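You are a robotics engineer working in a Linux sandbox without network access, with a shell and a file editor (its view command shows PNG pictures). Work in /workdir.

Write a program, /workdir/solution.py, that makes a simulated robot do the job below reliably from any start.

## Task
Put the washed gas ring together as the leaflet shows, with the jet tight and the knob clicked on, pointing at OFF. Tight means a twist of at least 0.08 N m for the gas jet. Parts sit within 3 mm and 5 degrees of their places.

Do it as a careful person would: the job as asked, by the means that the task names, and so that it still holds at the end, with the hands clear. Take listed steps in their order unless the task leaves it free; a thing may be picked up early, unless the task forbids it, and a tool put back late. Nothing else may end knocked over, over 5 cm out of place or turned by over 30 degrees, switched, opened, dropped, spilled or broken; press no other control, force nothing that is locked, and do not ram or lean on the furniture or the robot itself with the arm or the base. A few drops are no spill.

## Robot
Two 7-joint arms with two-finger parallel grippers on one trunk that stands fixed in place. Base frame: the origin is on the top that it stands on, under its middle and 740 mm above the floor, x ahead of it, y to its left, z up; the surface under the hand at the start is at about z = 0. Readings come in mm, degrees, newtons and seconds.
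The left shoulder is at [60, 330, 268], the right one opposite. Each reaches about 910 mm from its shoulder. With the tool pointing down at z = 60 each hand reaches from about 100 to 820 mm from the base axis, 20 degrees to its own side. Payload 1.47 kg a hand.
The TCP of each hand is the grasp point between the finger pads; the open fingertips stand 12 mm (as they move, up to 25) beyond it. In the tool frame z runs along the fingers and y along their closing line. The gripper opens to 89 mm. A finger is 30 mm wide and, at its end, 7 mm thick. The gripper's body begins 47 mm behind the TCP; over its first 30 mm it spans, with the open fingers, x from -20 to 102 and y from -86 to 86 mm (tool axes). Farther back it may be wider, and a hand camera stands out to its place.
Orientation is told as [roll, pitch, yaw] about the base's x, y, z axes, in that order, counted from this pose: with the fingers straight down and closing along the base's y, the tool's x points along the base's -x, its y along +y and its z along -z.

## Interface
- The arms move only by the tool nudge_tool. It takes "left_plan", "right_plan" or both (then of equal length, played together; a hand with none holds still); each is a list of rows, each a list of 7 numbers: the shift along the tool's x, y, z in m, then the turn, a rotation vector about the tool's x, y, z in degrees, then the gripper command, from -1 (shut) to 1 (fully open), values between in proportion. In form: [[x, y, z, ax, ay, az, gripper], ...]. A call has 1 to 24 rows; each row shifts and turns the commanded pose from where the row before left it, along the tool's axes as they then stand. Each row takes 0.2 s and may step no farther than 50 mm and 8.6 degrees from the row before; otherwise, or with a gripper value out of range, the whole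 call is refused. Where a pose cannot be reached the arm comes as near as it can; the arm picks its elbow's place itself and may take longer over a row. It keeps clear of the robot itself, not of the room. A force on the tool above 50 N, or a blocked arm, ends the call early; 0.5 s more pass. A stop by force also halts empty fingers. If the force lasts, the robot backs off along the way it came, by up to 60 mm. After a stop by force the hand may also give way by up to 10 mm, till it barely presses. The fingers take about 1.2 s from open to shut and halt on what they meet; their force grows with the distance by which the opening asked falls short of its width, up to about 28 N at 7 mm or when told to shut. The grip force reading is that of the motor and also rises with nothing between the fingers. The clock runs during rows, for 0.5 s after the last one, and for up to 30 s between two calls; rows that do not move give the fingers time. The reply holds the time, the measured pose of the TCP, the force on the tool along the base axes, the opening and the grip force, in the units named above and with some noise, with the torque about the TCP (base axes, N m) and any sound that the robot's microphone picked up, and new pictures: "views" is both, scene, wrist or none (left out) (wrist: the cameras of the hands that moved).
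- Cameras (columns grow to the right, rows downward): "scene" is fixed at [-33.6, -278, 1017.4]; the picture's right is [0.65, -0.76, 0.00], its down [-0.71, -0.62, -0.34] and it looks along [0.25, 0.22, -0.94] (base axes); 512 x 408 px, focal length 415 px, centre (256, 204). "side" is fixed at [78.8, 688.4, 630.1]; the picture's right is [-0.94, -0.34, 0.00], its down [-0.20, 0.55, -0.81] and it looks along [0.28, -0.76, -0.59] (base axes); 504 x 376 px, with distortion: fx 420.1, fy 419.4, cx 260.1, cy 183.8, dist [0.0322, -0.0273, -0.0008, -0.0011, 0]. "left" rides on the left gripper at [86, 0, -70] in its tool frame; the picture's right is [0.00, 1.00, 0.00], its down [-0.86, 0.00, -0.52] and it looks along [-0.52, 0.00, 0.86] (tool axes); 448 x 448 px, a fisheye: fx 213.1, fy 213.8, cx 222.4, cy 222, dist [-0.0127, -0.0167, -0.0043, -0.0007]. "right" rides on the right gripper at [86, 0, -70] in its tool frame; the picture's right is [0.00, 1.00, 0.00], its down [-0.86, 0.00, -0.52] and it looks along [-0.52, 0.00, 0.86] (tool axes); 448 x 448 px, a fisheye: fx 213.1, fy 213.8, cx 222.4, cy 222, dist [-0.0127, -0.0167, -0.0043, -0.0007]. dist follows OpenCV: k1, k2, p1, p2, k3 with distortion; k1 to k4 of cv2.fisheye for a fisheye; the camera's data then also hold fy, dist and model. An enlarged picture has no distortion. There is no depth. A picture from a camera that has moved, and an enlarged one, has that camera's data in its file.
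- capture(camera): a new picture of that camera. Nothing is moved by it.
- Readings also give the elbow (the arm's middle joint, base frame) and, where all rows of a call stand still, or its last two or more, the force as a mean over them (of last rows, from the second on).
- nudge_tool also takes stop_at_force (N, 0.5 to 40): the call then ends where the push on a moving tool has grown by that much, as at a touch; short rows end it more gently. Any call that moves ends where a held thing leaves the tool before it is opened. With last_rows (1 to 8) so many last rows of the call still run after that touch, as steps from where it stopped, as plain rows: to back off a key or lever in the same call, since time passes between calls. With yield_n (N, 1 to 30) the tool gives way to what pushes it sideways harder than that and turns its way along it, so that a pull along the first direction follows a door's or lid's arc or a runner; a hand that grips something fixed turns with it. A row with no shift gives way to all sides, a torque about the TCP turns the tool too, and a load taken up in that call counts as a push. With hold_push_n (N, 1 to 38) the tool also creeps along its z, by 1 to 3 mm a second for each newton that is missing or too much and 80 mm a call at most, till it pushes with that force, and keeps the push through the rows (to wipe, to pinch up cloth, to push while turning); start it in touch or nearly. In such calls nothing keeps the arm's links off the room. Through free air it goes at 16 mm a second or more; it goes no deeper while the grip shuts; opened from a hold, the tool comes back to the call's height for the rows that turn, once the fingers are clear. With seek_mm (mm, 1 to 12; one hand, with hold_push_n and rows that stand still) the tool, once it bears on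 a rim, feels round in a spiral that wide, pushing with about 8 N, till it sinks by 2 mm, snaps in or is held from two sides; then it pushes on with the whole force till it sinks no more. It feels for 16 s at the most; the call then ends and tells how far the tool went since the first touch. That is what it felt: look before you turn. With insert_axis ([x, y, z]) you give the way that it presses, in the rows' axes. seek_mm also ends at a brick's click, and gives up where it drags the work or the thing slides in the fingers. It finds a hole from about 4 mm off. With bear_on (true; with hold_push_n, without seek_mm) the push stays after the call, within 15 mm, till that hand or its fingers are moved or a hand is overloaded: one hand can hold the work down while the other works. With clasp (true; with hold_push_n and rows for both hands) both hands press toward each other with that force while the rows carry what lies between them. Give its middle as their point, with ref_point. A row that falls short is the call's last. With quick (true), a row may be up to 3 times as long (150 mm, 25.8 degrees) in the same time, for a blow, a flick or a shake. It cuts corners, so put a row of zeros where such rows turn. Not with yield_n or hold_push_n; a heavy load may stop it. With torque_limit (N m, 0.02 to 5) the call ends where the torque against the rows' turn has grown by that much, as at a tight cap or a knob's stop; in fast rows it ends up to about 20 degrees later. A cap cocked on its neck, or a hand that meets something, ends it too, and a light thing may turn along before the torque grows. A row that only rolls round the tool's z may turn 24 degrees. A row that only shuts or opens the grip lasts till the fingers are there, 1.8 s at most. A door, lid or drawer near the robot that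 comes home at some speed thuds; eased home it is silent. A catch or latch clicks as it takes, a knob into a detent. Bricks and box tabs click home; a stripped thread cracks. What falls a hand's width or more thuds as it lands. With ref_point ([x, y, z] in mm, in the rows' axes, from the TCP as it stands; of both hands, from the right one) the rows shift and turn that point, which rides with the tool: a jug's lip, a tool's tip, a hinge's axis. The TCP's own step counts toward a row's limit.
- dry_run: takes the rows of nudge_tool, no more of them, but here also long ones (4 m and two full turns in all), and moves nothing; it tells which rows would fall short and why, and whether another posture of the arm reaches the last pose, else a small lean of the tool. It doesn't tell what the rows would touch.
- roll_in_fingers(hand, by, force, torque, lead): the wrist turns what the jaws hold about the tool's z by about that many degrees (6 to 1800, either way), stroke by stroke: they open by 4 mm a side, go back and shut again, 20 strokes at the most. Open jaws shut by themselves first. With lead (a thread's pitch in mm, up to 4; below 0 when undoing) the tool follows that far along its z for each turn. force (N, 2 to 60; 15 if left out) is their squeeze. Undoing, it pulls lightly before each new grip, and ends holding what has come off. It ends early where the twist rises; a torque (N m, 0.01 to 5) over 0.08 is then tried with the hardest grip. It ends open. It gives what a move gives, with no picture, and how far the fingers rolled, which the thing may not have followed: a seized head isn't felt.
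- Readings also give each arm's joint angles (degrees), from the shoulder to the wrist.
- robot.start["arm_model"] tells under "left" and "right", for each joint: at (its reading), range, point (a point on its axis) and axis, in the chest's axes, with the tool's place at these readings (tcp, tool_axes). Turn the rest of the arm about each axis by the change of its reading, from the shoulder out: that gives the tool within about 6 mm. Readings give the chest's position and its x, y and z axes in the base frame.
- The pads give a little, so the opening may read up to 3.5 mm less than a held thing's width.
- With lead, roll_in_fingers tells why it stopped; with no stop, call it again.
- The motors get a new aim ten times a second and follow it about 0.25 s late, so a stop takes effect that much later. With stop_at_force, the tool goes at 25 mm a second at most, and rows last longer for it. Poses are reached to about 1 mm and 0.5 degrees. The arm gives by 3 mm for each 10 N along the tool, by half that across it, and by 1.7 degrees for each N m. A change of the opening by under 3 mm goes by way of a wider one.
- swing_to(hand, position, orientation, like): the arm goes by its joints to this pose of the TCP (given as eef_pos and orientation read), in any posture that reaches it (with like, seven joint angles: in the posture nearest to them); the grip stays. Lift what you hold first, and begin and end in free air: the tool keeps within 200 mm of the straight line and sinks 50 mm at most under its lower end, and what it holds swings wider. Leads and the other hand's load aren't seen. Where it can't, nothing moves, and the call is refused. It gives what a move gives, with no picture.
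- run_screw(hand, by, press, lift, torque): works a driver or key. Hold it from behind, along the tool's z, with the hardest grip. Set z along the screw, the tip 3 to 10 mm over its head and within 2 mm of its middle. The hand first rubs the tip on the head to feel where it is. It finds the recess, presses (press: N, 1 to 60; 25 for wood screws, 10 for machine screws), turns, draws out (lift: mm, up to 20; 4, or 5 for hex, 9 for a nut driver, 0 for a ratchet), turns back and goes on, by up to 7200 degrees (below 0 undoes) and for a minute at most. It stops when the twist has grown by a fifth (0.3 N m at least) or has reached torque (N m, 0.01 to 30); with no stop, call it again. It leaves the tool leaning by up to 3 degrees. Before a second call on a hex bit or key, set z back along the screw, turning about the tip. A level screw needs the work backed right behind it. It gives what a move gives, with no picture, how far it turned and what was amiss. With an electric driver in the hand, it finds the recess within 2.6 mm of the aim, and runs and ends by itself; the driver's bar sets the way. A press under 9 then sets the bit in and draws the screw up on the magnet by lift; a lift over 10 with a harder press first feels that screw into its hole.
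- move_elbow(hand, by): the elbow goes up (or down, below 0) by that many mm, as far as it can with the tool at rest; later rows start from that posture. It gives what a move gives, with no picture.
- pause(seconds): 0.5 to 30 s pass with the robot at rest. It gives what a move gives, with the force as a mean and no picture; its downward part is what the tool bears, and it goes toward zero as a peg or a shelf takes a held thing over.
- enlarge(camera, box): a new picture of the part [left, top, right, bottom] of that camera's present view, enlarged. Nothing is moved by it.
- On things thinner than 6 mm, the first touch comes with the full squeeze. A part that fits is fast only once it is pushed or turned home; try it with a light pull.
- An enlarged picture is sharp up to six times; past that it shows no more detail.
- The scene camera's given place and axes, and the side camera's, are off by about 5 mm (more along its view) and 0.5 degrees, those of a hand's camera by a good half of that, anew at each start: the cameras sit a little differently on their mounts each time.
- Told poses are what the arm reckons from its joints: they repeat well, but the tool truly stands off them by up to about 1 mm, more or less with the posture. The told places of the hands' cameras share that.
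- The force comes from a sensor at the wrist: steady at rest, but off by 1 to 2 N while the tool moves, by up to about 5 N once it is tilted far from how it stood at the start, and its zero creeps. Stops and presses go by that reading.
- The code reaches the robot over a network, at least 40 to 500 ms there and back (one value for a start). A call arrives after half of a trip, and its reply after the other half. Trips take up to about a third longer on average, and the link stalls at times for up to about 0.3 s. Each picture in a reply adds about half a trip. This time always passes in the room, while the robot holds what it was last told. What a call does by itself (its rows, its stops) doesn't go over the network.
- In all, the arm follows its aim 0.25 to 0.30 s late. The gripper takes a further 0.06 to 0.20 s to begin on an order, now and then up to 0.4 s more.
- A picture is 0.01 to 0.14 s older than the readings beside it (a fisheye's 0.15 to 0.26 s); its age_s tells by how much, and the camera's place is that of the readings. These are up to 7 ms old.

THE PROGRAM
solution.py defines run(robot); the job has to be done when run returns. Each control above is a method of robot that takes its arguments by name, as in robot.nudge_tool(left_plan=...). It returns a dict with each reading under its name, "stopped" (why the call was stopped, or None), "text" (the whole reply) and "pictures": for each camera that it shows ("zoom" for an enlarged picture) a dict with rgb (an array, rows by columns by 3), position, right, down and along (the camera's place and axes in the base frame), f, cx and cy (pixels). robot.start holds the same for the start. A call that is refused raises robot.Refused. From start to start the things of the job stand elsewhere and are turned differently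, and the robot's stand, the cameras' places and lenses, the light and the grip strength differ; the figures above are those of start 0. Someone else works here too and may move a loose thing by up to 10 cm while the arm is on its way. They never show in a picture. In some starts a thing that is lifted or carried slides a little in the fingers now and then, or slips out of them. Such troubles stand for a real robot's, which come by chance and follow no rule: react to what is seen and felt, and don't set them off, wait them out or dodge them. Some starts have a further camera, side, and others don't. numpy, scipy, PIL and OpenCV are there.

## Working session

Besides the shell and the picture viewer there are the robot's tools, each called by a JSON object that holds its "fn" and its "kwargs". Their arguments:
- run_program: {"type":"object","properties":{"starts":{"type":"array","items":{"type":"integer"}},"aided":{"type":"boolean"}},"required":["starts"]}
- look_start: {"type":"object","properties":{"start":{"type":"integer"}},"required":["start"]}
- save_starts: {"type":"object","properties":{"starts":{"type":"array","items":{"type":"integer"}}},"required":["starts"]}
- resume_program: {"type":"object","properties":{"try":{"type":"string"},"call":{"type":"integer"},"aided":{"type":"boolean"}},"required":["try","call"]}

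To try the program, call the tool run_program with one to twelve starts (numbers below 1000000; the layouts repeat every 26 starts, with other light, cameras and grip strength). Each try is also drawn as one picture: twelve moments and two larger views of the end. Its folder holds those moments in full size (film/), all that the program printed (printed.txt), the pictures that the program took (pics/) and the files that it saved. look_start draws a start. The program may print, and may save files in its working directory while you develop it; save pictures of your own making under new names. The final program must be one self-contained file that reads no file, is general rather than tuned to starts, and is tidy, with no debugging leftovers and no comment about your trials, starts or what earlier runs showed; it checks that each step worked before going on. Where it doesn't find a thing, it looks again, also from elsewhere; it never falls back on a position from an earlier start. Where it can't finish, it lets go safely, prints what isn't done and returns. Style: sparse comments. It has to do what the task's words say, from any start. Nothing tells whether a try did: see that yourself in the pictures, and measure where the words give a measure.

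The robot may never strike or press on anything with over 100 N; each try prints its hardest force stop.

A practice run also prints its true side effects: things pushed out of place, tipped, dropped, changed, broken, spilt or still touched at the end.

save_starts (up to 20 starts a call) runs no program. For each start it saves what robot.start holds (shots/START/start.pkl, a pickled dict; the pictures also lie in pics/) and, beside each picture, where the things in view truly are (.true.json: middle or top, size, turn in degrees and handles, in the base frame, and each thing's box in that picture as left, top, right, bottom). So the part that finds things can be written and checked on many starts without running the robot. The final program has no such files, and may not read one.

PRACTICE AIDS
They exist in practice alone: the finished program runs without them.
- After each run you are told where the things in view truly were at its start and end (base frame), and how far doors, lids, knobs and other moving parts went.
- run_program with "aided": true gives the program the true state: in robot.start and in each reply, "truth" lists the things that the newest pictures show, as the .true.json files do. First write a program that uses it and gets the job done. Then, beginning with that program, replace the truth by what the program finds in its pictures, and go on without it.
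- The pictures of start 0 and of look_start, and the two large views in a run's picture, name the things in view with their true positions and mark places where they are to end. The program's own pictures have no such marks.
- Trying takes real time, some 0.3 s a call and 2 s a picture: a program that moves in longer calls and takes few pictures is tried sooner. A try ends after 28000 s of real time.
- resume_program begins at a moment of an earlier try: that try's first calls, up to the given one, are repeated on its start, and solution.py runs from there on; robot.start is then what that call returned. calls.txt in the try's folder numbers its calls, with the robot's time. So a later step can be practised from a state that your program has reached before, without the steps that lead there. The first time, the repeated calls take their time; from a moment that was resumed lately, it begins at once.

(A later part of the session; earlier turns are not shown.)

{"fn": "run_program", "kwargs": {"starts": [153,154,155,157,158,163,164,165,166,167,169,170]}}

```text
start 153: the program ran to its end; ended at 913 s after 505 calls; force stops 0; side effects: none; picture: runs/032_start153/film.png
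truly, at the start (base frame, mm): spill dish middle [448.0, 178.0, 10.0], turned -95.0 degrees; mixing tube middle [155.0, -248.0, 15.0], turned -48.0 degrees; burner head middle [464.0, -203.0, 12.0], turned -83.0 degrees; flame ring middle [274.0, 196.0, 6.0], turned -111.0 degrees; ring cover middle [306.0, -209.0, 7.0], turned -99.0 degrees; inner crown middle [160.0, -63.0, 8.0], turned 81.0 degrees; flame cap middle [174.0, -155.0, 8.0], turned -46.0 degrees; pot support middle [234.0, -342.0, 47.0], turned -81.0 degrees; pot support middle [280.0, -335.0, 47.0], turned -81.0 degrees; pot support middle [325.0, -328.0, 47.0], turned -81.0 degrees; pot support middle [371.0, -321.0, 47.0], turned -81.0 degrees; gas jet middle [164.0, 122.0, 10.0], turned -105.0 degrees; gas knob middle [116.0, 198.0, 13.0], turned -24.0 degrees; gas ring body middle [402.0, -25.0, 38.0], turned -90.0 degrees; blue draining holder middle [303.0, -335.0, 16.0], turned -81.0 degrees; leaflet middle [636.0, -2.0, 133.0], turned -90.0 degrees
truly, at the end (base frame, mm): spill dish middle [412.0, -25.0, 68.0], turned -94.0 degrees; mixing tube middle [412.0, -25.0, 79.0], turned -43.0 degrees; burner head middle [412.0, -25.0, 86.0], turned -53.0 degrees; flame ring middle [412.0, -24.0, 93.0], turned -140.0 degrees; ring cover middle [413.0, -24.0, 101.0], turned -85.0 degrees; inner crown middle [412.0, -24.0, 100.0], turned 47.0 degrees; flame cap middle [412.0, -25.0, 110.0], turned -40.0 degrees; pot support middle [364.0, -73.0, 92.0], turned -135.0 degrees; pot support middle [364.0, 23.0, 92.0], turned 135.0 degrees; pot support middle [460.0, -73.0, 92.0], turned -45.0 degrees; pot support middle [460.0, 23.0, 92.0], turned 45.0 degrees; gas jet middle [412.0, -25.0,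 74.0], turned -150.0 degrees; gas knob middle [300.0, -25.0, 73.0], turned -90.0 degrees; foil-wrapped potato middle [343.0, 490.0, 24.0], turned 6.0 degrees; mill spindle middle [188.0, -647.0, 88.0], turned -90.0 degrees; blue roasting pan middle [380.0, 715.0, 26.0], turned -90.0 degrees
The gas ring is together.

start 154: the program ran to its end; ended at 656 s after 353 calls; force stops 0; side effects: none; picture: runs/032_start154/film.png
truly, at the start (base frame, mm): spill dish middle [446.0, 95.0, 10.0], turned 176.0 degrees; mixing tube middle [207.0, -451.0, 15.0], turned 167.0 degrees; burner head middle [408.0, -327.0, 12.0], turned -94.0 degrees; flame ring middle [269.0, 149.0, 6.0], turned 168.0 degrees; ring cover middle [268.0, -312.0, 7.0], turned -81.0 degrees; inner crown middle [174.0, 35.0, 8.0], turned 4.0 degrees; flame cap middle [212.0, -177.0, 8.0], turned -81.0 degrees; pot support middle [316.0, -438.0, 47.0], turned -89.0 degrees; pot support middle [362.0, -437.0, 47.0], turned -89.0 degrees; pot support middle [408.0, -436.0, 47.0], turned -89.0 degrees; pot support middle [454.0, -435.0, 47.0], turned -89.0 degrees; gas jet middle [151.0, -83.0, 10.0], turned -64.0 degrees; gas knob middle [107.0, 42.0, 13.0], turned -146.0 degrees; blue draining holder middle [385.0, -440.0, 16.0], turned -89.0 degrees; gas ring body middle [402.0, -125.0, 38.0], turned -90.0 degrees; leaflet middle [634.0, -125.0, 133.0], turned -90.0 degrees
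truly, at the end (base frame, mm): spill dish middle [411.0, -125.0, 68.0], turned 162.0 degrees; mixing tube middle [412.0, -125.0, 79.0], turned -163.0 degrees; burner head middle [413.0, -125.0, 86.0], turned -64.0 degrees; flame ring middle [413.0, -125.0, 93.0], turned 153.0 degrees; ring cover middle [412.0, -125.0, 101.0], turned -84.0 degrees; inner crown middle [413.0, -125.0, 100.0], turned -42.0 degrees; flame cap middle [412.0, -125.0, 110.0], turned -111.0 degrees; pot support middle [364.0, -173.0, 92.0], turned -135.0 degrees; pot support middle [364.0, -77.0, 92.0], turned 135.0 degrees; pot support middle [460.0, -172.0, 92.0], turned -45.0 degrees; pot support middle [460.0, -77.0, 92.0], turned 45.0 degrees; gas jet middle [412.0, -125.0, 74.0], turned -92.0 degrees; gas knob middle [300.0, -125.0, 73.0], turned -90.0 degrees; blue roasting pan middle [380.0, 615.0, 26.0], turned -90.0 degrees; mill spindle middle [188.0, -747.0, 88.0], turned -90.0 degrees; salt grinding ring middle [113.0, -667.0, 8.0], turned -90.0 degrees
The gas ring is together.

start 155: the program ran to its end; ended at 687 s after 423 calls; force stops 0; side effects: none; picture: runs/032_start155/film.png
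truly, at the start (base frame, mm): spill dish middle [444.0, -99.0, 10.0], turned -176.0 degrees; mixing tube middle [234.0, -476.0, 15.0], turned -176.0 degrees; burner head middle [412.0, -561.0, 12.0], turned -97.0 degrees; flame ring middle [287.0, -116.0, 6.0], turned -178.0 degrees; ring cover middle [272.0, -572.0, 7.0], turned -95.0 degrees; inner crown middle [163.0, -379.0, 8.0], turned -31.0 degrees; flame cap middle [119.0, -600.0, 8.0], turned -77.0 degrees; pot support middle [269.0, -679.0, 47.0], turned -90.0 degrees; pot support middle [315.0, -679.0, 47.0], turned -90.0 degrees; pot support middle [361.0, -679.0, 47.0], turned -90.0 degrees; pot support middle [407.0, -679.0, 47.0], turned -90.0 degrees; gas jet middle [142.0, -266.0, 10.0], turned 50.0 degrees; gas knob middle [225.0, -232.0, 13.0], turned 26.0 degrees; foil-wrapped potato middle [343.0, 54.0, 24.0], turned 12.0 degrees; foil-wrapped potato middle [233.0, 54.0, 24.0], turned -10.0 degrees; foil-wrapped potato middle [343.0, 140.0, 24.0], turned 6.0 degrees
truly, at the end (base frame, mm): spill dish middle [412.0, -374.0, 68.0], turned 80.0 degrees; mixing tube middle [412.0, -375.0, 79.0], turned -131.0 degrees; burner head middle [413.0, -375.0, 86.0], turned -81.0 degrees; flame ring middle [413.0, -375.0, 93.0], turned 153.0 degrees; ring cover middle [412.0, -375.0, 101.0], turned -49.0 degrees; inner crown middle [412.0, -375.0, 100.0], turned -2.0 degrees; flame cap middle [412.0, -375.0, 110.0], turned -32.0 degrees; pot support middle [364.0, -423.0, 92.0], turned -135.0 degrees; pot support middle [364.0, -327.0, 92.0], turned 135.0 degrees; pot support middle [460.0, -423.0, 92.0], turned -45.0 degrees; pot support middle [460.0, -327.0, 92.0], turned 45.0 degrees; gas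 jet middle [412.0, -375.0, 74.0], turned -39.0 degrees; gas knob middle [300.0, -375.0, 73.0], turned -90.0 degrees; top nut middle [130.0, -837.0, 9.0], turned -90.0 degrees; white mill head middle [218.0, -823.0, 17.0], turned -90.0 degrees; blue roasting pan middle [380.0, 365.0, 26.0], turned -90.0 degrees
The gas ring is together.

start 157: the program ran to its end; ended at 699 s after 402 calls; force stops 0; side effects: none; picture: runs/032_start157/film.png
truly, at the start (base frame, mm): spill dish middle [418.0, 22.0, 10.0], turned -89.0 degrees; mixing tube middle [148.0, -438.0, 15.0], turned -122.0 degrees; burner head middle [461.0, -359.0, 12.0], turned -88.0 degrees; flame ring middle [242.0, 114.0, 6.0], turned 18.0 degrees; ring cover middle [329.0, -369.0, 7.0], turned -88.0 degrees; inner crown middle [207.0, -316.0, 8.0], turned 42.0 degrees; flame cap middle [107.0, -86.0, 8.0], turned -126.0 degrees; pot support middle [296.0, -473.0, 47.0], turned -95.0 degrees; pot support middle [341.0, -477.0, 47.0], turned -95.0 degrees; pot support middle [387.0, -482.0, 47.0], turned -95.0 degrees; pot support middle [433.0, -486.0, 47.0], turned -95.0 degrees; gas jet middle [296.0, 12.0, 10.0], turned -134.0 degrees; gas knob middle [243.0, 11.0, 13.0], turned -170.0 degrees; clear mill barrel middle [328.0, -703.0, 35.0], turned -90.0 degrees; mill spindle middle [188.0, -797.0, 88.0], turned -90.0 degrees; white mill foot middle [203.0, -710.0, 15.0], turned -90.0 degrees
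truly, at the end (base frame, mm): spill dish middle [412.0, -174.0, 68.0], turned -120.0 degrees; mixing tube middle [413.0, -175.0, 79.0], turned -46.0 degrees; burner head middle [413.0, -175.0, 86.0], turned -58.0 degrees; flame ring middle [413.0, -175.0, 93.0], turned -41.0 degrees; ring cover middle [413.0, -175.0, 101.0], turned -58.0 degrees; inner crown middle [413.0, -175.0, 100.0], turned 56.0 degrees; flame cap middle [412.0, -175.0, 110.0], turned -171.0 degrees; pot support middle [364.0, -223.0, 92.0], turned -135.0 degrees; pot support middle [364.0, -127.0, 92.0], turned 135.0 degrees; pot support middle [460.0, -223.0, 92.0], turned -45.0 degrees; pot support middle [460.0, -127.0, 92.0], turned 45.0 degrees; gas jet middle [412.0, -175.0, 74.0], turned -155.0 degrees; gas knob middle [300.0, -175.0, 73.0], turned -90.0 degrees; blue roasting pan middle [380.0, 565.0, 26.0], turned -90.0 degrees; salt grinding ring middle [113.0, -717.0, 8.0], turned -90.0 degrees; mill spindle middle [188.0, -797.0, 88.0], turned -90.0 degrees
The gas ring is together.

start 158: the program ran to its end; ended at 733 s after 378 calls; force stops 0; side effects: none; picture: runs/032_start158/film.png
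truly, at the start (base frame, mm): spill dish middle [445.0, 131.0, 10.0], turned -85.0 degrees; mixing tube middle [213.0, -132.0, 15.0], turned -84.0 degrees; burner head middle [451.0, -268.0, 12.0], turned -70.0 degrees; flame ring middle [283.0, 155.0, 6.0], turned -91.0 degrees; ring cover middle [254.0, -276.0, 7.0], turned -103.0 degrees; inner crown middle [175.0, 144.0, 8.0], turned 38.0 degrees; flame cap middle [83.0, -66.0, 8.0], turned 99.0 degrees; pot support middle [292.0, -394.0, 47.0], turned -88.0 degrees; pot support middle [338.0, -393.0, 47.0], turned -88.0 degrees; pot support middle [384.0, -392.0, 47.0], turned -88.0 degrees; pot support middle [430.0, -390.0, 47.0], turned -88.0 degrees; gas jet middle [157.0, 7.0, 10.0], turned -40.0 degrees; gas knob middle [191.0, 67.0, 13.0], turned -97.0 degrees; gas ring body middle [402.0, -75.0, 38.0], turned -90.0 degrees; leaflet middle [634.0, -75.0, 133.0], turned -90.0 degrees; blue draining holder middle [361.0, -396.0, 16.0], turned -88.0 degrees
truly, at the end (base frame, mm): spill dish middle [413.0, -74.0, 68.0], turned -144.0 degrees; mixing tube middle [412.0, -74.0, 79.0], turned -86.0 degrees; burner head middle [412.0, -74.0, 86.0], turned -44.0 degrees; flame ring middle [413.0, -75.0, 93.0], turned -135.0 degrees; ring cover middle [413.0, -74.0, 101.0], turned -73.0 degrees; inner crown middle [412.0, -74.0, 100.0], turned -22.0 degrees; flame cap middle [412.0, -75.0, 110.0], turned 69.0 degrees; pot support middle [364.0, -122.0, 92.0], turned -135.0 degrees; pot support middle [364.0, -27.0, 92.0], turned 135.0 degrees; pot support middle [460.0, -123.0, 92.0], turned -45.0 degrees; pot support middle [460.0, -27.0, 92.0], turned 45.0 degrees; gas jet middle [412.0, -75.0, 74.0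], turned -85.0 degrees; gas knob middle [300.0, -75.0, 73.0], turned -90.0 degrees; blue roasting pan middle [380.0, 665.0, 26.0], turned -90.0 degrees; mill spindle middle [188.0, -697.0, 88.0], turned -90.0 degrees; foil-wrapped potato middle [343.0, 440.0, 24.0], turned 6.0 degrees
The gas ring is together.

start 163: the program ran to its end; ended at 666 s after 445 calls; force stops 0; side effects: none; picture: runs/032_start163/film.png
truly, at the start (base frame, mm): spill dish middle [434.0, 184.0, 10.0], turned 75.0 degrees; mixing tube middle [222.0, -35.0, 15.0], turned 65.0 degrees; burner head middle [458.0, -261.0, 12.0], turned -100.0 degrees; flame ring middle [276.0, 196.0, 6.0], turned 89.0 degrees; ring cover middle [317.0, -266.0, 7.0], turned -93.0 degrees; inner crown middle [169.0, -351.0, 8.0], turned 146.0 degrees; flame cap middle [105.0, -129.0, 8.0], turned -102.0 degrees; pot support middle [306.0, -382.0, 47.0], turned -86.0 degrees; pot support middle [352.0, -378.0, 47.0], turned -86.0 degrees; pot support middle [398.0, -375.0, 47.0], turned -86.0 degrees; pot support middle [444.0, -372.0, 47.0], turned -86.0 degrees; gas jet middle [263.0, 87.0, 10.0], turned 148.0 degrees; gas knob middle [178.0, 128.0, 13.0], turned -134.0 degrees; gas ring body middle [402.0, -75.0, 38.0], turned -90.0 degrees; blue draining holder middle [375.0, -380.0, 16.0], turned -86.0 degrees; leaflet middle [634.0, -75.0, 133.0], turned -90.0 degrees
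truly, at the end (base frame, mm): spill dish middle [412.0, -76.0, 68.0], turned 31.0 degrees; mixing tube middle [413.0, -75.0, 79.0], turned 32.0 degrees; burner head middle [412.0, -75.0, 86.0], turned -75.0 degrees; flame ring middle [413.0, -75.0, 93.0], turned 44.0 degrees; ring cover middle [413.0, -74.0, 101.0], turned -78.0 degrees; inner crown middle [413.0, -75.0, 100.0], turned 145.0 degrees; flame cap middle [412.0, -75.0, 110.0], turned -12.0 degrees; pot support middle [364.0, -123.0, 92.0], turned -135.0 degrees; pot support middle [364.0, -27.0, 92.0], turned 135.0 degrees; pot support middle [460.0, -123.0, 92.0], turned -45.0 degrees; pot support middle [460.0, -27.0, 92.0], turned 45.0 degrees; gas jet middle [412.0, -75.0, 74.0], turned 117.0 degrees; gas knob middle [300.0, -75.0, 73.0], turned -90.0 degrees; blue roasting pan middle [380.0, 665.0, 26.0], turned -90.0 degrees; mill spindle middle [188.0, -697.0, 88.0], turned -90.0 degrees; foil-wrapped potato middle [343.0, 440.0, 24.0], turned 6.0 degrees
The gas ring is together.

start 164: the program ran to its end; ended at 792 s after 395 calls; force stops 0; side effects: none; picture: runs/032_start164/film.png
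truly, at the start (base frame, mm): spill dish middle [418.0, 73.0, 10.0], turned 86.0 degrees; mixing tube middle [155.0, 45.0, 15.0], turned -143.0 degrees; burner head middle [443.0, -363.0, 12.0], turned -81.0 degrees; flame ring middle [258.0, 46.0, 6.0], turned -77.0 degrees; ring cover middle [304.0, -364.0, 7.0], turned -172.0 degrees; inner crown middle [169.0, -352.0, 8.0], turned 93.0 degrees; flame cap middle [127.0, -208.0, 8.0], turned -7.0 degrees; pot support middle [332.0, -483.0, 47.0], turned -93.0 degrees; pot support middle [378.0, -485.0, 47.0], turned -93.0 degrees; pot support middle [424.0, -488.0, 47.0], turned -93.0 degrees; pot support middle [470.0, -490.0, 47.0], turned -93.0 degrees; gas jet middle [218.0, -41.0, 10.0], turned 95.0 degrees; gas knob middle [220.0, -189.0, 13.0], turned 15.0 degrees; leaflet middle [634.0, -175.0, 133.0], turned -90.0 degrees; gas ring body middle [402.0, -175.0, 38.0], turned -90.0 degrees; blue draining holder middle [401.0, -490.0, 16.0], turned -93.0 degrees
truly, at the end (base frame, mm): spill dish middle [412.0, -174.0, 68.0], turned 40.0 degrees; mixing tube middle [413.0, -175.0, 79.0], turned 158.0 degrees; burner head middle [413.0, -175.0, 86.0], turned -50.0 degrees; flame ring middle [413.0, -174.0, 93.0], turned -121.0 degrees; ring cover middle [413.0, -175.0, 101.0], turned -142.0 degrees; inner crown middle [412.0, -175.0, 100.0], turned 137.0 degrees; flame cap middle [412.0, -175.0, 110.0], turned -52.0 degrees; pot support middle [364.0, -223.0, 92.0], turned -135.0 degrees; pot support middle [364.0, -127.0, 92.0], turned 135.0 degrees; pot support middle [460.0, -223.0, 92.0], turned -45.0 degrees; pot support middle [460.0, -127.0, 92.0], turned 45.0 degrees; gas jet middle [412.0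, -175.0, 74.0], turned 65.0 degrees; gas knob middle [300.0, -175.0, 73.0], turned -90.0 degrees; blue roasting pan middle [380.0, 565.0, 26.0], turned -90.0 degrees; salt grinding ring middle [113.0, -717.0, 8.0], turned -90.0 degrees; mill spindle middle [188.0, -797.0, 88.0], turned -90.0 degrees
The gas ring is together.

start 165: the program ran to its end; ended at 1590 s after 793 calls; force stops 0; side effects: none; picture: runs/032_start165/film.png
truly, at the start (base frame, mm): spill dish middle [379.0, 67.0, 10.0], turned -71.0 degrees; mixing tube middle [108.0, -435.0, 15.0], turned 18.0 degrees; burner head middle [468.0, -361.0, 12.0], turned -87.0 degrees; flame ring middle [186.0, 105.0, 6.0], turned -84.0 degrees; ring cover middle [235.0, -362.0, 7.0], turned -84.0 degrees; inner crown middle [353.0, -343.0, 8.0], turned -27.0 degrees; flame cap middle [162.0, -224.0, 8.0], turned 114.0 degrees; pot support middle [380.0, -485.0, 47.0], turned -93.0 degrees; pot support middle [425.0, -488.0, 47.0], turned -93.0 degrees; pot support middle [471.0, -490.0, 47.0], turned -93.0 degrees; pot support middle [517.0, -493.0, 47.0], turned -93.0 degrees; gas jet middle [182.0, -76.0, 10.0], turned -4.0 degrees; gas knob middle [185.0, -12.0, 13.0], turned 67.0 degrees; gas ring body middle [402.0, -175.0, 38.0], turned -90.0 degrees; blue draining holder middle [448.0, -493.0, 16.0], turned -93.0 degrees; leaflet middle [637.0, -164.0, 133.0], turned -89.0 degrees
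truly, at the end (base frame, mm): spill dish middle [411.0, -175.0, 68.0], turned -115.0 degrees; mixing tube middle [413.0, -174.0, 79.0], turned 91.0 degrees; burner head middle [413.0, -174.0, 86.0], turned -58.0 degrees; flame ring middle [412.0, -175.0, 93.0], turned -144.0 degrees; ring cover middle [412.0, -174.0, 101.0], turned -47.0 degrees; inner crown middle [412.0, -175.0, 100.0], turned 11.0 degrees; flame cap middle [412.0, -175.0, 110.0], turned 84.0 degrees; pot support middle [364.0, -223.0, 92.0], turned -135.0 degrees; pot support middle [364.0, -127.0, 92.0], turned 135.0 degrees; pot support middle [460.0, -222.0, 92.0], turned -45.0 degrees; pot support middle [460.0, -127.0, 92.0], turned 45.0 degrees; gas jet middle [412.0, -175.0, 74.0], turned -34.0 degrees; gas knob middle [300.0, -175.0, 73.0], turned -90.0 degrees; blue roasting pan middle [380.0, 565.0, 26.0], turned -90.0 degrees; salt grinding ring middle [113.0, -717.0, 8.0], turned -90.0 degrees; mill spindle middle [188.0, -797.0, 88.0], turned -90.0 degrees
The gas ring is together.

start 166: the program ran to its end; ended at 979 s after 579 calls; force stops 0; side effects: none; picture: runs/032_start166/film.png
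truly, at the start (base frame, mm): spill dish middle [441.0, -132.0, 10.0], turned -88.0 degrees; mixing tube middle [109.0, -464.0, 15.0], turned -40.0 degrees; burner head middle [466.0, -553.0, 12.0], turned -93.0 degrees; flame ring middle [283.0, -69.0, 6.0], turned 111.0 degrees; ring cover middle [112.0, -572.0, 7.0], turned 174.0 degrees; inner crown middle [219.0, -380.0, 8.0], turned -75.0 degrees; flame cap middle [221.0, -559.0, 8.0], turned 172.0 degrees; pot support middle [275.0, -665.0, 47.0], turned -92.0 degrees; pot support middle [321.0, -666.0, 47.0], turned -92.0 degrees; pot support middle [367.0, -668.0, 47.0], turned -92.0 degrees; pot support middle [413.0, -669.0, 47.0], turned -92.0 degrees; gas jet middle [158.0, -320.0, 10.0], turned 103.0 degrees; gas knob middle [202.0, -211.0, 13.0], turned -110.0 degrees; top nut middle [130.0, -837.0, 9.0], turned -90.0 degrees; white mill head middle [218.0, -823.0, 17.0], turned -90.0 degrees; salt grinding ring middle [113.0, -917.0, 8.0], turned -90.0 degrees
truly, at the end (base frame, mm): spill dish middle [412.0, -374.0, 68.0], turned -180.0 degrees; mixing tube middle [413.0, -375.0, 79.0], turned 21.0 degrees; burner head middle [413.0, -376.0, 86.0], turned -81.0 degrees; flame ring middle [413.0, -375.0, 93.0], turned 97.0 degrees; ring cover middle [413.0, -375.0, 101.0], turned -96.0 degrees; inner crown middle [412.0, -375.0, 100.0], turned -12.0 degrees; flame cap middle [412.0, -375.0, 110.0], turned -127.0 degrees; pot support middle [364.0, -422.0, 92.0], turned -135.0 degrees; pot support middle [364.0, -327.0, 92.0], turned 135.0 degrees; pot support middle [460.0, -423.0, 92.0], turned -45.0 degrees; pot support middle [460.0, -327.0, 92.0], turned 45.0 degrees; gas jet middle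 [412.0, -375.0, 74.0], turned 74.0 degrees; gas knob middle [300.0, -375.0, 73.0], turned -90.0 degrees; top nut middle [130.0, -837.0, 9.0], turned -90.0 degrees; white mill head middle [218.0, -823.0, 17.0], turned -90.0 degrees; salt grinding ring middle [113.0, -917.0, 8.0], turned -90.0 degrees
The gas ring is together.

start 167: the program ran to its end; ended at 691 s after 371 calls; force stops 0; side effects: none; picture: runs/032_start167/film.png
truly, at the start (base frame, mm): spill dish middle [401.0, 62.0, 10.0], turned -65.0 degrees; mixing tube middle [248.0, -351.0, 15.0], turned 39.0 degrees; burner head middle [433.0, -356.0, 12.0], turned -97.0 degrees; flame ring middle [225.0, 125.0, 6.0], turned 8.0 degrees; ring cover middle [99.0, -462.0, 7.0], turned -91.0 degrees; inner crown middle [153.0, -243.0, 8.0], turned 126.0 degrees; flame cap middle [108.0, -79.0, 8.0], turned 11.0 degrees; pot support middle [364.0, -483.0, 47.0], turned -85.0 degrees; pot support middle [409.0, -480.0, 47.0], turned -85.0 degrees; pot support middle [455.0, -476.0, 47.0], turned -85.0 degrees; pot support middle [501.0, -472.0, 47.0], turned -85.0 degrees; gas jet middle [219.0, -210.0, 10.0], turned 114.0 degrees; gas knob middle [237.0, 5.0, 13.0], turned -63.0 degrees; blue draining holder middle [433.0, -481.0, 16.0], turned -85.0 degrees; foil-wrapped potato middle [343.0, 254.0, 24.0], turned 12.0 degrees; gas ring body middle [402.0, -175.0, 38.0], turned -90.0 degrees
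truly, at the end (base frame, mm): spill dish middle [413.0, -175.0, 68.0], turned -141.0 degrees; mixing tube middle [412.0, -175.0, 79.0], turned 25.0 degrees; burner head middle [413.0, -175.0, 86.0], turned -52.0 degrees; flame ring middle [412.0, -175.0, 93.0], turned -22.0 degrees; ring cover middle [412.0, -175.0, 101.0], turned -46.0 degrees; inner crown middle [412.0, -175.0, 100.0], turned 82.0 degrees; flame cap middle [412.0, -175.0, 110.0], turned -49.0 degrees; pot support middle [364.0, -223.0, 92.0], turned -135.0 degrees; pot support middle [364.0, -127.0, 92.0], turned 135.0 degrees; pot support middle [459.0, -223.0, 92.0], turned -45.0 degrees; pot support middle [460.0, -127.0, 92.0], turned 45.0 degrees; gas jet middle [412.0, -175.0, 74.0], turned 54.0 degrees; gas knob middle [300.0, -175.0, 73.0], turned -90.0 degrees; blue roasting pan middle [380.0, 565.0, 26.0], turned -90.0 degrees; salt grinding ring middle [113.0, -717.0, 8.0], turned -90.0 degrees; mill spindle middle [188.0, -797.0, 88.0], turned -90.0 degrees
The gas ring is together.

start 169: the program ran to its end; ended at 678 s after 394 calls; force stops 0; side effects: none; picture: runs/032_start169/film.png
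truly, at the start (base frame, mm): spill dish middle [424.0, -112.0, 10.0], turned -93.0 degrees; mixing tube middle [96.0, -570.0, 15.0], turned 166.0 degrees; burner head middle [411.0, -555.0, 12.0], turned -86.0 degrees; flame ring middle [253.0, -140.0, 6.0], turned 115.0 degrees; ring cover middle [275.0, -551.0, 7.0], turned -92.0 degrees; inner crown middle [165.0, -407.0, 8.0], turned 56.0 degrees; flame cap middle [194.0, -689.0, 8.0], turned 97.0 degrees; pot support middle [266.0, -676.0, 47.0], turned -95.0 degrees; pot support middle [312.0, -680.0, 47.0], turned -95.0 degrees; pot support middle [358.0, -683.0, 47.0], turned -95.0 degrees; pot support middle [404.0, -687.0, 47.0], turned -95.0 degrees; gas jet middle [188.0, -329.0, 10.0], turned -45.0 degrees; gas knob middle [229.0, -254.0, 13.0], turned 12.0 degrees; top nut middle [130.0, -837.0, 9.0], turned -90.0 degrees; white mill head middle [218.0, -823.0, 17.0], turned -90.0 degrees; foil-wrapped potato middle [343.0, 54.0, 24.0], turned 12.0 degrees
truly, at the end (base frame, mm): spill dish middle [412.0, -374.0, 68.0], turned -122.0 degrees; mixing tube middle [412.0, -375.0, 79.0], turned -134.0 degrees; burner head middle [412.0, -375.0, 86.0], turned -56.0 degrees; flame ring middle [413.0, -375.0, 93.0], turned 70.0 degrees; ring cover middle [412.0, -376.0, 101.0], turned -62.0 degrees; inner crown middle [412.0, -375.0, 100.0], turned 86.0 degrees; flame cap middle [412.0, -375.0, 110.0], turned 171.0 degrees; pot support middle [364.0, -423.0, 92.0], turned -135.0 degrees; pot support middle [364.0, -327.0, 92.0], turned 135.0 degrees; pot support middle [460.0, -423.0, 92.0], turned -45.0 degrees; pot support middle [460.0, -327.0, 92.0], turned 45.0 degrees; gas jet middle [412.0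, -375.0, 74.0], turned -61.0 degrees; gas knob middle [300.0, -375.0, 73.0], turned -90.0 degrees; top nut middle [130.0, -837.0, 9.0], turned -90.0 degrees; white mill head middle [218.0, -823.0, 17.0], turned -90.0 degrees; salt grinding ring middle [113.0, -917.0, 8.0], turned -90.0 degrees
The gas ring is together.

start 170: the program ran to its end; ended at 1081 s after 574 calls; force stops 0; side effects: none; picture: runs/032_start170/film.png
truly, at the start (base frame, mm): spill dish middle [391.0, 231.0, 10.0], turned -94.0 degrees; mixing tube middle [160.0, -68.0, 15.0], turned -53.0 degrees; burner head middle [381.0, -208.0, 12.0], turned -85.0 degrees; flame ring middle [215.0, 163.0, 6.0], turned 156.0 degrees; ring cover middle [227.0, -209.0, 7.0], turned -101.0 degrees; inner crown middle [97.0, -22.0, 8.0], turned 98.0 degrees; flame cap middle [47.0, -226.0, 8.0], turned 120.0 degrees; pot support middle [201.0, -338.0, 47.0], turned -87.0 degrees; pot support middle [247.0, -335.0, 47.0], turned -87.0 degrees; pot support middle [293.0, -333.0, 47.0], turned -87.0 degrees; pot support middle [339.0, -330.0, 47.0], turned -87.0 degrees; gas jet middle [53.0, 93.0, 10.0], turned -125.0 degrees; gas knob middle [133.0, 46.0, 13.0], turned 68.0 degrees; gas ring body middle [352.0, -25.0, 38.0], turned -90.0 degrees; leaflet middle [584.0, -25.0, 133.0], turned -90.0 degrees; blue draining holder middle [270.0, -337.0, 16.0], turned -87.0 degrees
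truly, at the end (base frame, mm): spill dish middle [362.0, -26.0, 68.0], turned -79.0 degrees; mixing tube middle [362.0, -25.0, 79.0], turned -53.0 degrees; burner head middle [363.0, -25.0, 86.0], turned -55.0 degrees; flame ring middle [362.0, -25.0, 93.0], turned 111.0 degrees; ring cover middle [363.0, -25.0, 101.0], turned -71.0 degrees; inner crown middle [362.0, -25.0, 100.0], turned 148.0 degrees; flame cap middle [362.0, -25.0, 110.0], turned 60.0 degrees; pot support middle [314.0, -73.0, 92.0], turned -135.0 degrees; pot support middle [314.0, 23.0, 92.0], turned 135.0 degrees; pot support middle [410.0, -73.0, 92.0], turned -45.0 degrees; pot support middle [410.0, 23.0, 92.0], turned 45.0 degrees; gas jet middle [362.0, -25.0, 74.0], turned 175.0 degrees; gas knob middle [250.0, -25.0, 73.0], turned -90.0 degrees; mill spindle middle [138.0, -647.0, 88.0], turned -90.0 degrees; foil-wrapped potato middle [293.0, 490.0, 24.0], turned 6.0 degrees; blue roasting pan middle [330.0, 715.0, 26.0], turned -90.0 degrees
The gas ring is together.
```

```bash
cd /workdir && wc -l src/*.py && ls runs | tail -20 && cat ev.sh && cat build.sh
```

```text
  166 src/a_geometry.py
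  124 src/b_shapes.py
  341 src/c_vision.py
  267 src/d_arm.py
  701 src/e_job.py
 1599 total
030_start142
030_start147
030_start148
030_start149
030_start150
030_start151
030_start152
031_start148
032_start153
032_start154
032_start155
032_start157
032_start158
032_start163
032_start164
032_start165
032_start166
032_start167
032_start169
032_start170
#!/bin/bash
# ev.sh RUN [n]: the unusual events of a try
grep -E "TROUBLE in|> trace|< make_out.*True|> lower|> swing|SURVEY|Traceback|SLID" runs/$1/log.txt | grep -vE "TROUBLE in (seat|bring_out|make_out|trace|set_down|hand_views)" | cut -c1-${3:-170} | head -${2:-14}
#!/bin/bash
# build.sh [extra files]: debug build;  build.sh final: clean build
cd /workdir
if [ "$1" = final ]; then cat src/*.py > solution.py; else cat src/*.py "$@" z_debug.py > solution.py; fi
python3 -m py_compile solution.py && wc -l solution.py
```

```bash
cd /workdir && for d in runs/032_start*; do echo "== $d"; ./ev.sh ${d#runs/} 12 190; done
```

```text
== runs/032_start153
[ 95  272.2] > lower mixing tube[199.01  96.15  10.4    0.15  -0.07  40.19] .
[227  435.6]    SLID flame cap [ -1.21  -1.73 -10.25] 3 True
[230  437.5] ! TROUBLE in insert the right arm was stopped (stopped in row 3 (right hand): the held thing left the tool; the commanded pose is now the measured one)
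[233  441.6] > trace flame cap[ 176.04 -151.11   11.13    0.95    2.76   -0.18]
[242  453.1] SURVEY flame cap [ 176.39 -151.23   18.52] 30 3 25s best [(17.6, [175.0, -153.0, 12.0]), (17.4, [175.0, -154.0, 6.0])] truth []
[242  453.1] < make_out flame cap[ 175.55 -153.57    0.      0.      0.    104.41] = True
[259  478.5]    SLID flame cap [ 0.14  0.15 -2.27] 0 True
[279  510.1] ! TROUBLE in take the pot support has slipped out of the fingers
[282  513.8] > trace pot support[ 374.17 -343.98   42.21   -0.94    0.65   98.81]
[291  524.2] SURVEY pot support [ 370.49 -320.66   76.8 ] 30 3 85s best [(5.6, [369.0, -314.0, 22.0]), (5.0, [370.0, -313.0, 23.0])] truth []
[291  524.2] < make_out pot support[ 375.78 -353.53   34.83  -63.58   53.39   83.75] = True
[307  570.8] ! TROUBLE in insert the right arm was stopped (stopped in row 8 (right hand): the held thing left the tool; the commanded pose is now the measured one)
== runs/032_start154
[ 70  138.7]    SLID gas jet [ 0.14 -0.03 -2.39] 1 True
== runs/032_start155
[ 82  143.2]    SLID gas jet [-1.39 -0.6  -0.41] 1 True
[ 86  148.2] > lower gas jet[444.18 -98.91  10.28   0.1   -0.26 -19.81] .
[174  357.1]    SLID flame ring [-0.41 -1.52 -0.77] 0 True
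[235  427.1] > lower inner crown[ 286.89 -116.03    9.48    0.03   -0.21   99.83] .
[340  564.4]    SLID pot support [-0.36  0.33 -1.44] 1 True
== runs/032_start157
[ 45  100.4]    SLID spill dish [ 0.76 -1.6  -0.56] 0 True
[ 63  120.8] ! TROUBLE in take the gas jet is not where it was
[111  290.4] > lower mixing tube[417.99  21.17   8.93  -0.03   0.08 100.13] .
[225  444.9] > lower inner crown[418.47  22.04   9.17   0.29   0.01  39.71] .
[263  489.9]    SLID flame cap [-0.34 -1.48 -0.76] 1 True
== runs/032_start158
[ 51  126.2]    SLID spill dish [ 0.91  0.36 -1.55] 0 True
[248  501.6]    SLID pot support [ 0.32  0.32 -3.77] 1 True
[266  533.7] ! TROUBLE in take the right arm was stopped (stopped in row 4 (right hand): the held thing left the tool; the commanded pose is now the measured one)
[269  537.5] > trace pot support[ 383.61 -414.58   41.87   -0.72    0.7    91.49]
[278  548.9] SURVEY pot support [ 383.   -391.04   76.51] 30 3 84s best [(4.3, [380.0, -393.0, 48.0]), (3.9, [370.0, -398.0, 62.0])] truth []
[278  548.9] < make_out pot support[ 384.04 -415.5    11.5    -0.8     0.78   91.45] = True
== runs/032_start163
[189  385.0]    SLID inner crown [-1.24  0.72 -0.58] 0 True
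[196  390.7] > lower inner crown[ 458.86 -260.33   10.49    0.18    0.21  -20.07] .
[289  452.3] > lower flame cap[263.86  87.1   10.71  -0.08  -0.42  99.88] .
[407  612.1]    SLID pot support [-0.02  2.49 -0.92] 0 True
[412  616.2]    SLID pot support [-0.11 -0.51  1.42] 1 True
== runs/032_start164
[192  449.8] > lower inner crown[258.03  47.62   9.89   0.1    0.1   79.93] .
[235  515.1] > lower flame cap[257.74  46.83   9.54  -0.25   0.25  -0.04] .
== runs/032_start165
[131  328.2] > lower mixing tube[378.29  67.14  10.68  -0.13  -0.11 100.02] .
[151  351.8]    SLID mixing tube [ 0.01 -0.06 -1.96] 0 True
[220  446.8] ! TROUBLE in insert the right arm was stopped (stopped in row 10 (right hand): the held thing left the tool; the commanded pose is now the measured one)
[223  450.5] > trace ring cover[ 365.26 -264.95  107.17   -0.      0.11   19.8 ]
[232  462.2] SURVEY ring cover [ 365.28 -264.95  113.67] 30 3 29s best [(3.9, [386.0, -301.0, 81.0]), (3.3, [396.0, -293.0, 93.0])] truth []
[241  491.1] SURVEY ring cover [ 365.28 -264.95    0.  ] 200 3 38s best [(17.0, [346.0, -341.0, 9.0]), (15.0, [346.0, -343.0, 7.0])] truth []
[251  518.8] SURVEY ring cover [ 345.84 -340.91    8.9 ] 30 3 38s best [(19.1, [346.0, -344.0, 6.0]), (16.5, [346.0, -344.0, 8.0])] truth []
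[251  518.8] < make_out ring cover[ 344.88 -342.2     0.      0.      0.     -5.71] = True
[264  558.1]    SLID ring cover [0. 0. 0.] 0 False
[264  558.1] ! TROUBLE in take the ring cover sits badly in the fingers
[270  573.9] ! TROUBLE in take the ring cover is not where it was
[276  582.9]    SLID ring cover [0. 0. 0.] 0 False
== runs/032_start166
[ 58  109.9]    SLID spill dish [ 1.52 -1.99 -0.95] 0 True
[ 81  138.5] ! TROUBLE in take the fingers missed the gas jet
[104  169.4] > lower gas jet[ 440.69 -130.88   10.34   -0.3    -0.1    20.08] .
[149  362.9] > lower mixing tube[ 441.02 -131.33   10.53   -0.26   -0.13  119.95] .
[282  520.3] > lower inner crown[283.69 -69.28   8.64  -0.2    0.19  99.8 ] .
[323  564.0] ! TROUBLE in insert the right arm was stopped (stopped in row 8 (right hand): the held thing left the tool; the commanded pose is now the measured one)
[326  568.2] > trace flame cap[ 335.83 -490.92   88.8    -0.31    0.31   30.9 ]
[335  579.0] SURVEY flame cap [ 335.86 -490.87    0.  ] 200 3 62s best [(16.3, [238.0, -567.0, 5.0]), (16.2, [238.0, -566.0, 10.0])] truth []
[344  613.3] SURVEY flame cap [ 237.58 -566.59    4.99] 30 3 24s best [(17.6, [239.0, -567.0, 7.0]), (17.6, [239.0, -567.0, 12.0])] truth []
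[344  613.3] < make_out flame cap[ 238.6  -566.51    0.      0.      0.    -29.76] = True
[432  746.5]    SLID pot support [ -0.17  -3.08 -16.23] 2 True
[438  757.3]    SLID pot support [ 1.97 -2.02 -1.98] 1 True
== runs/032_start167
[189  407.7] > lower inner crown[223.47 124.78   9.2   -0.16   0.1    0.  ] .
== runs/032_start169
[ 31   82.0] ! TROUBLE in take the spill dish is not where it was
[ 76  136.9] > lower gas jet[ 431.76 -174.22    9.61    0.08   -0.01   20.08] .
[215  416.1] > lower inner crown[ 409.99 -555.77    9.21    0.05    0.18    0.05] .
== runs/032_start170
[188  383.4] ! TROUBLE in take the inner crown is not where it was
[210  412.1] > lower inner crown[214.76 162.81   9.9    0.17  -0.03  39.86] .
[228  432.7] ! TROUBLE in insert the right arm was stopped (stopped in row 12 (right hand): the held thing left the tool; the commanded pose is now the measured one)
[231  436.6] > trace inner crown[351.69   0.44 116.63   0.14   0.07  18.16]
[241  451.1] SURVEY inner crown [351.72   0.43 124.63] 30 3 26s best [(2.8, [335.0, 4.0, 114.0]), (2.7, [334.0, 2.0, 115.0])] truth []
[250  473.7] SURVEY inner crown [351.72   0.43   0.  ] 200 3 65s best [(4.3, [507.0, 27.0, 42.0]), (4.2, [506.0, 25.0, 43.0])] truth []
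[259  508.9] SURVEY inner crown [507.19  27.05  41.78] 30 3 41s best [(4.4, [510.0, 16.0, 35.0]), (4.0, [528.0, -1.0, 65.0])] truth []
[270  538.6] SURVEY inner crown [523.05  14.62  63.57] 30 3 38s best [(3.7, [526.0, 11.0, 58.0]), (3.4, [508.0, 19.0, 25.0])] truth []
[281  573.1] SURVEY inner crown [507.52 123.19  32.64] 30 3 30s best [(3.9, [527.0, 120.0, 67.0]), (3.5, [507.0, 120.0, 37.0])] truth []
[290  597.0] SURVEY inner crown [421.58  84.87   0.  ] 200 3 42s best [(4.8, [505.0, 20.0, 42.0]), (4.4, [527.0, 8.0, 60.0])] truth []
[299  629.5] SURVEY inner crown [511.   -33.52  35.04] 30 3 32s best [(4.4, [504.0, -34.0, 16.0]), (4.3, [510.0, -33.0, 30.0])] truth []
[309  657.7] SURVEY inner crown [241.58  84.87   0.  ] 200 3 44s best [(13.5, [145.0, 135.0, 25.0]), (12.7, [144.0, 136.0, 24.0])] truth []
```

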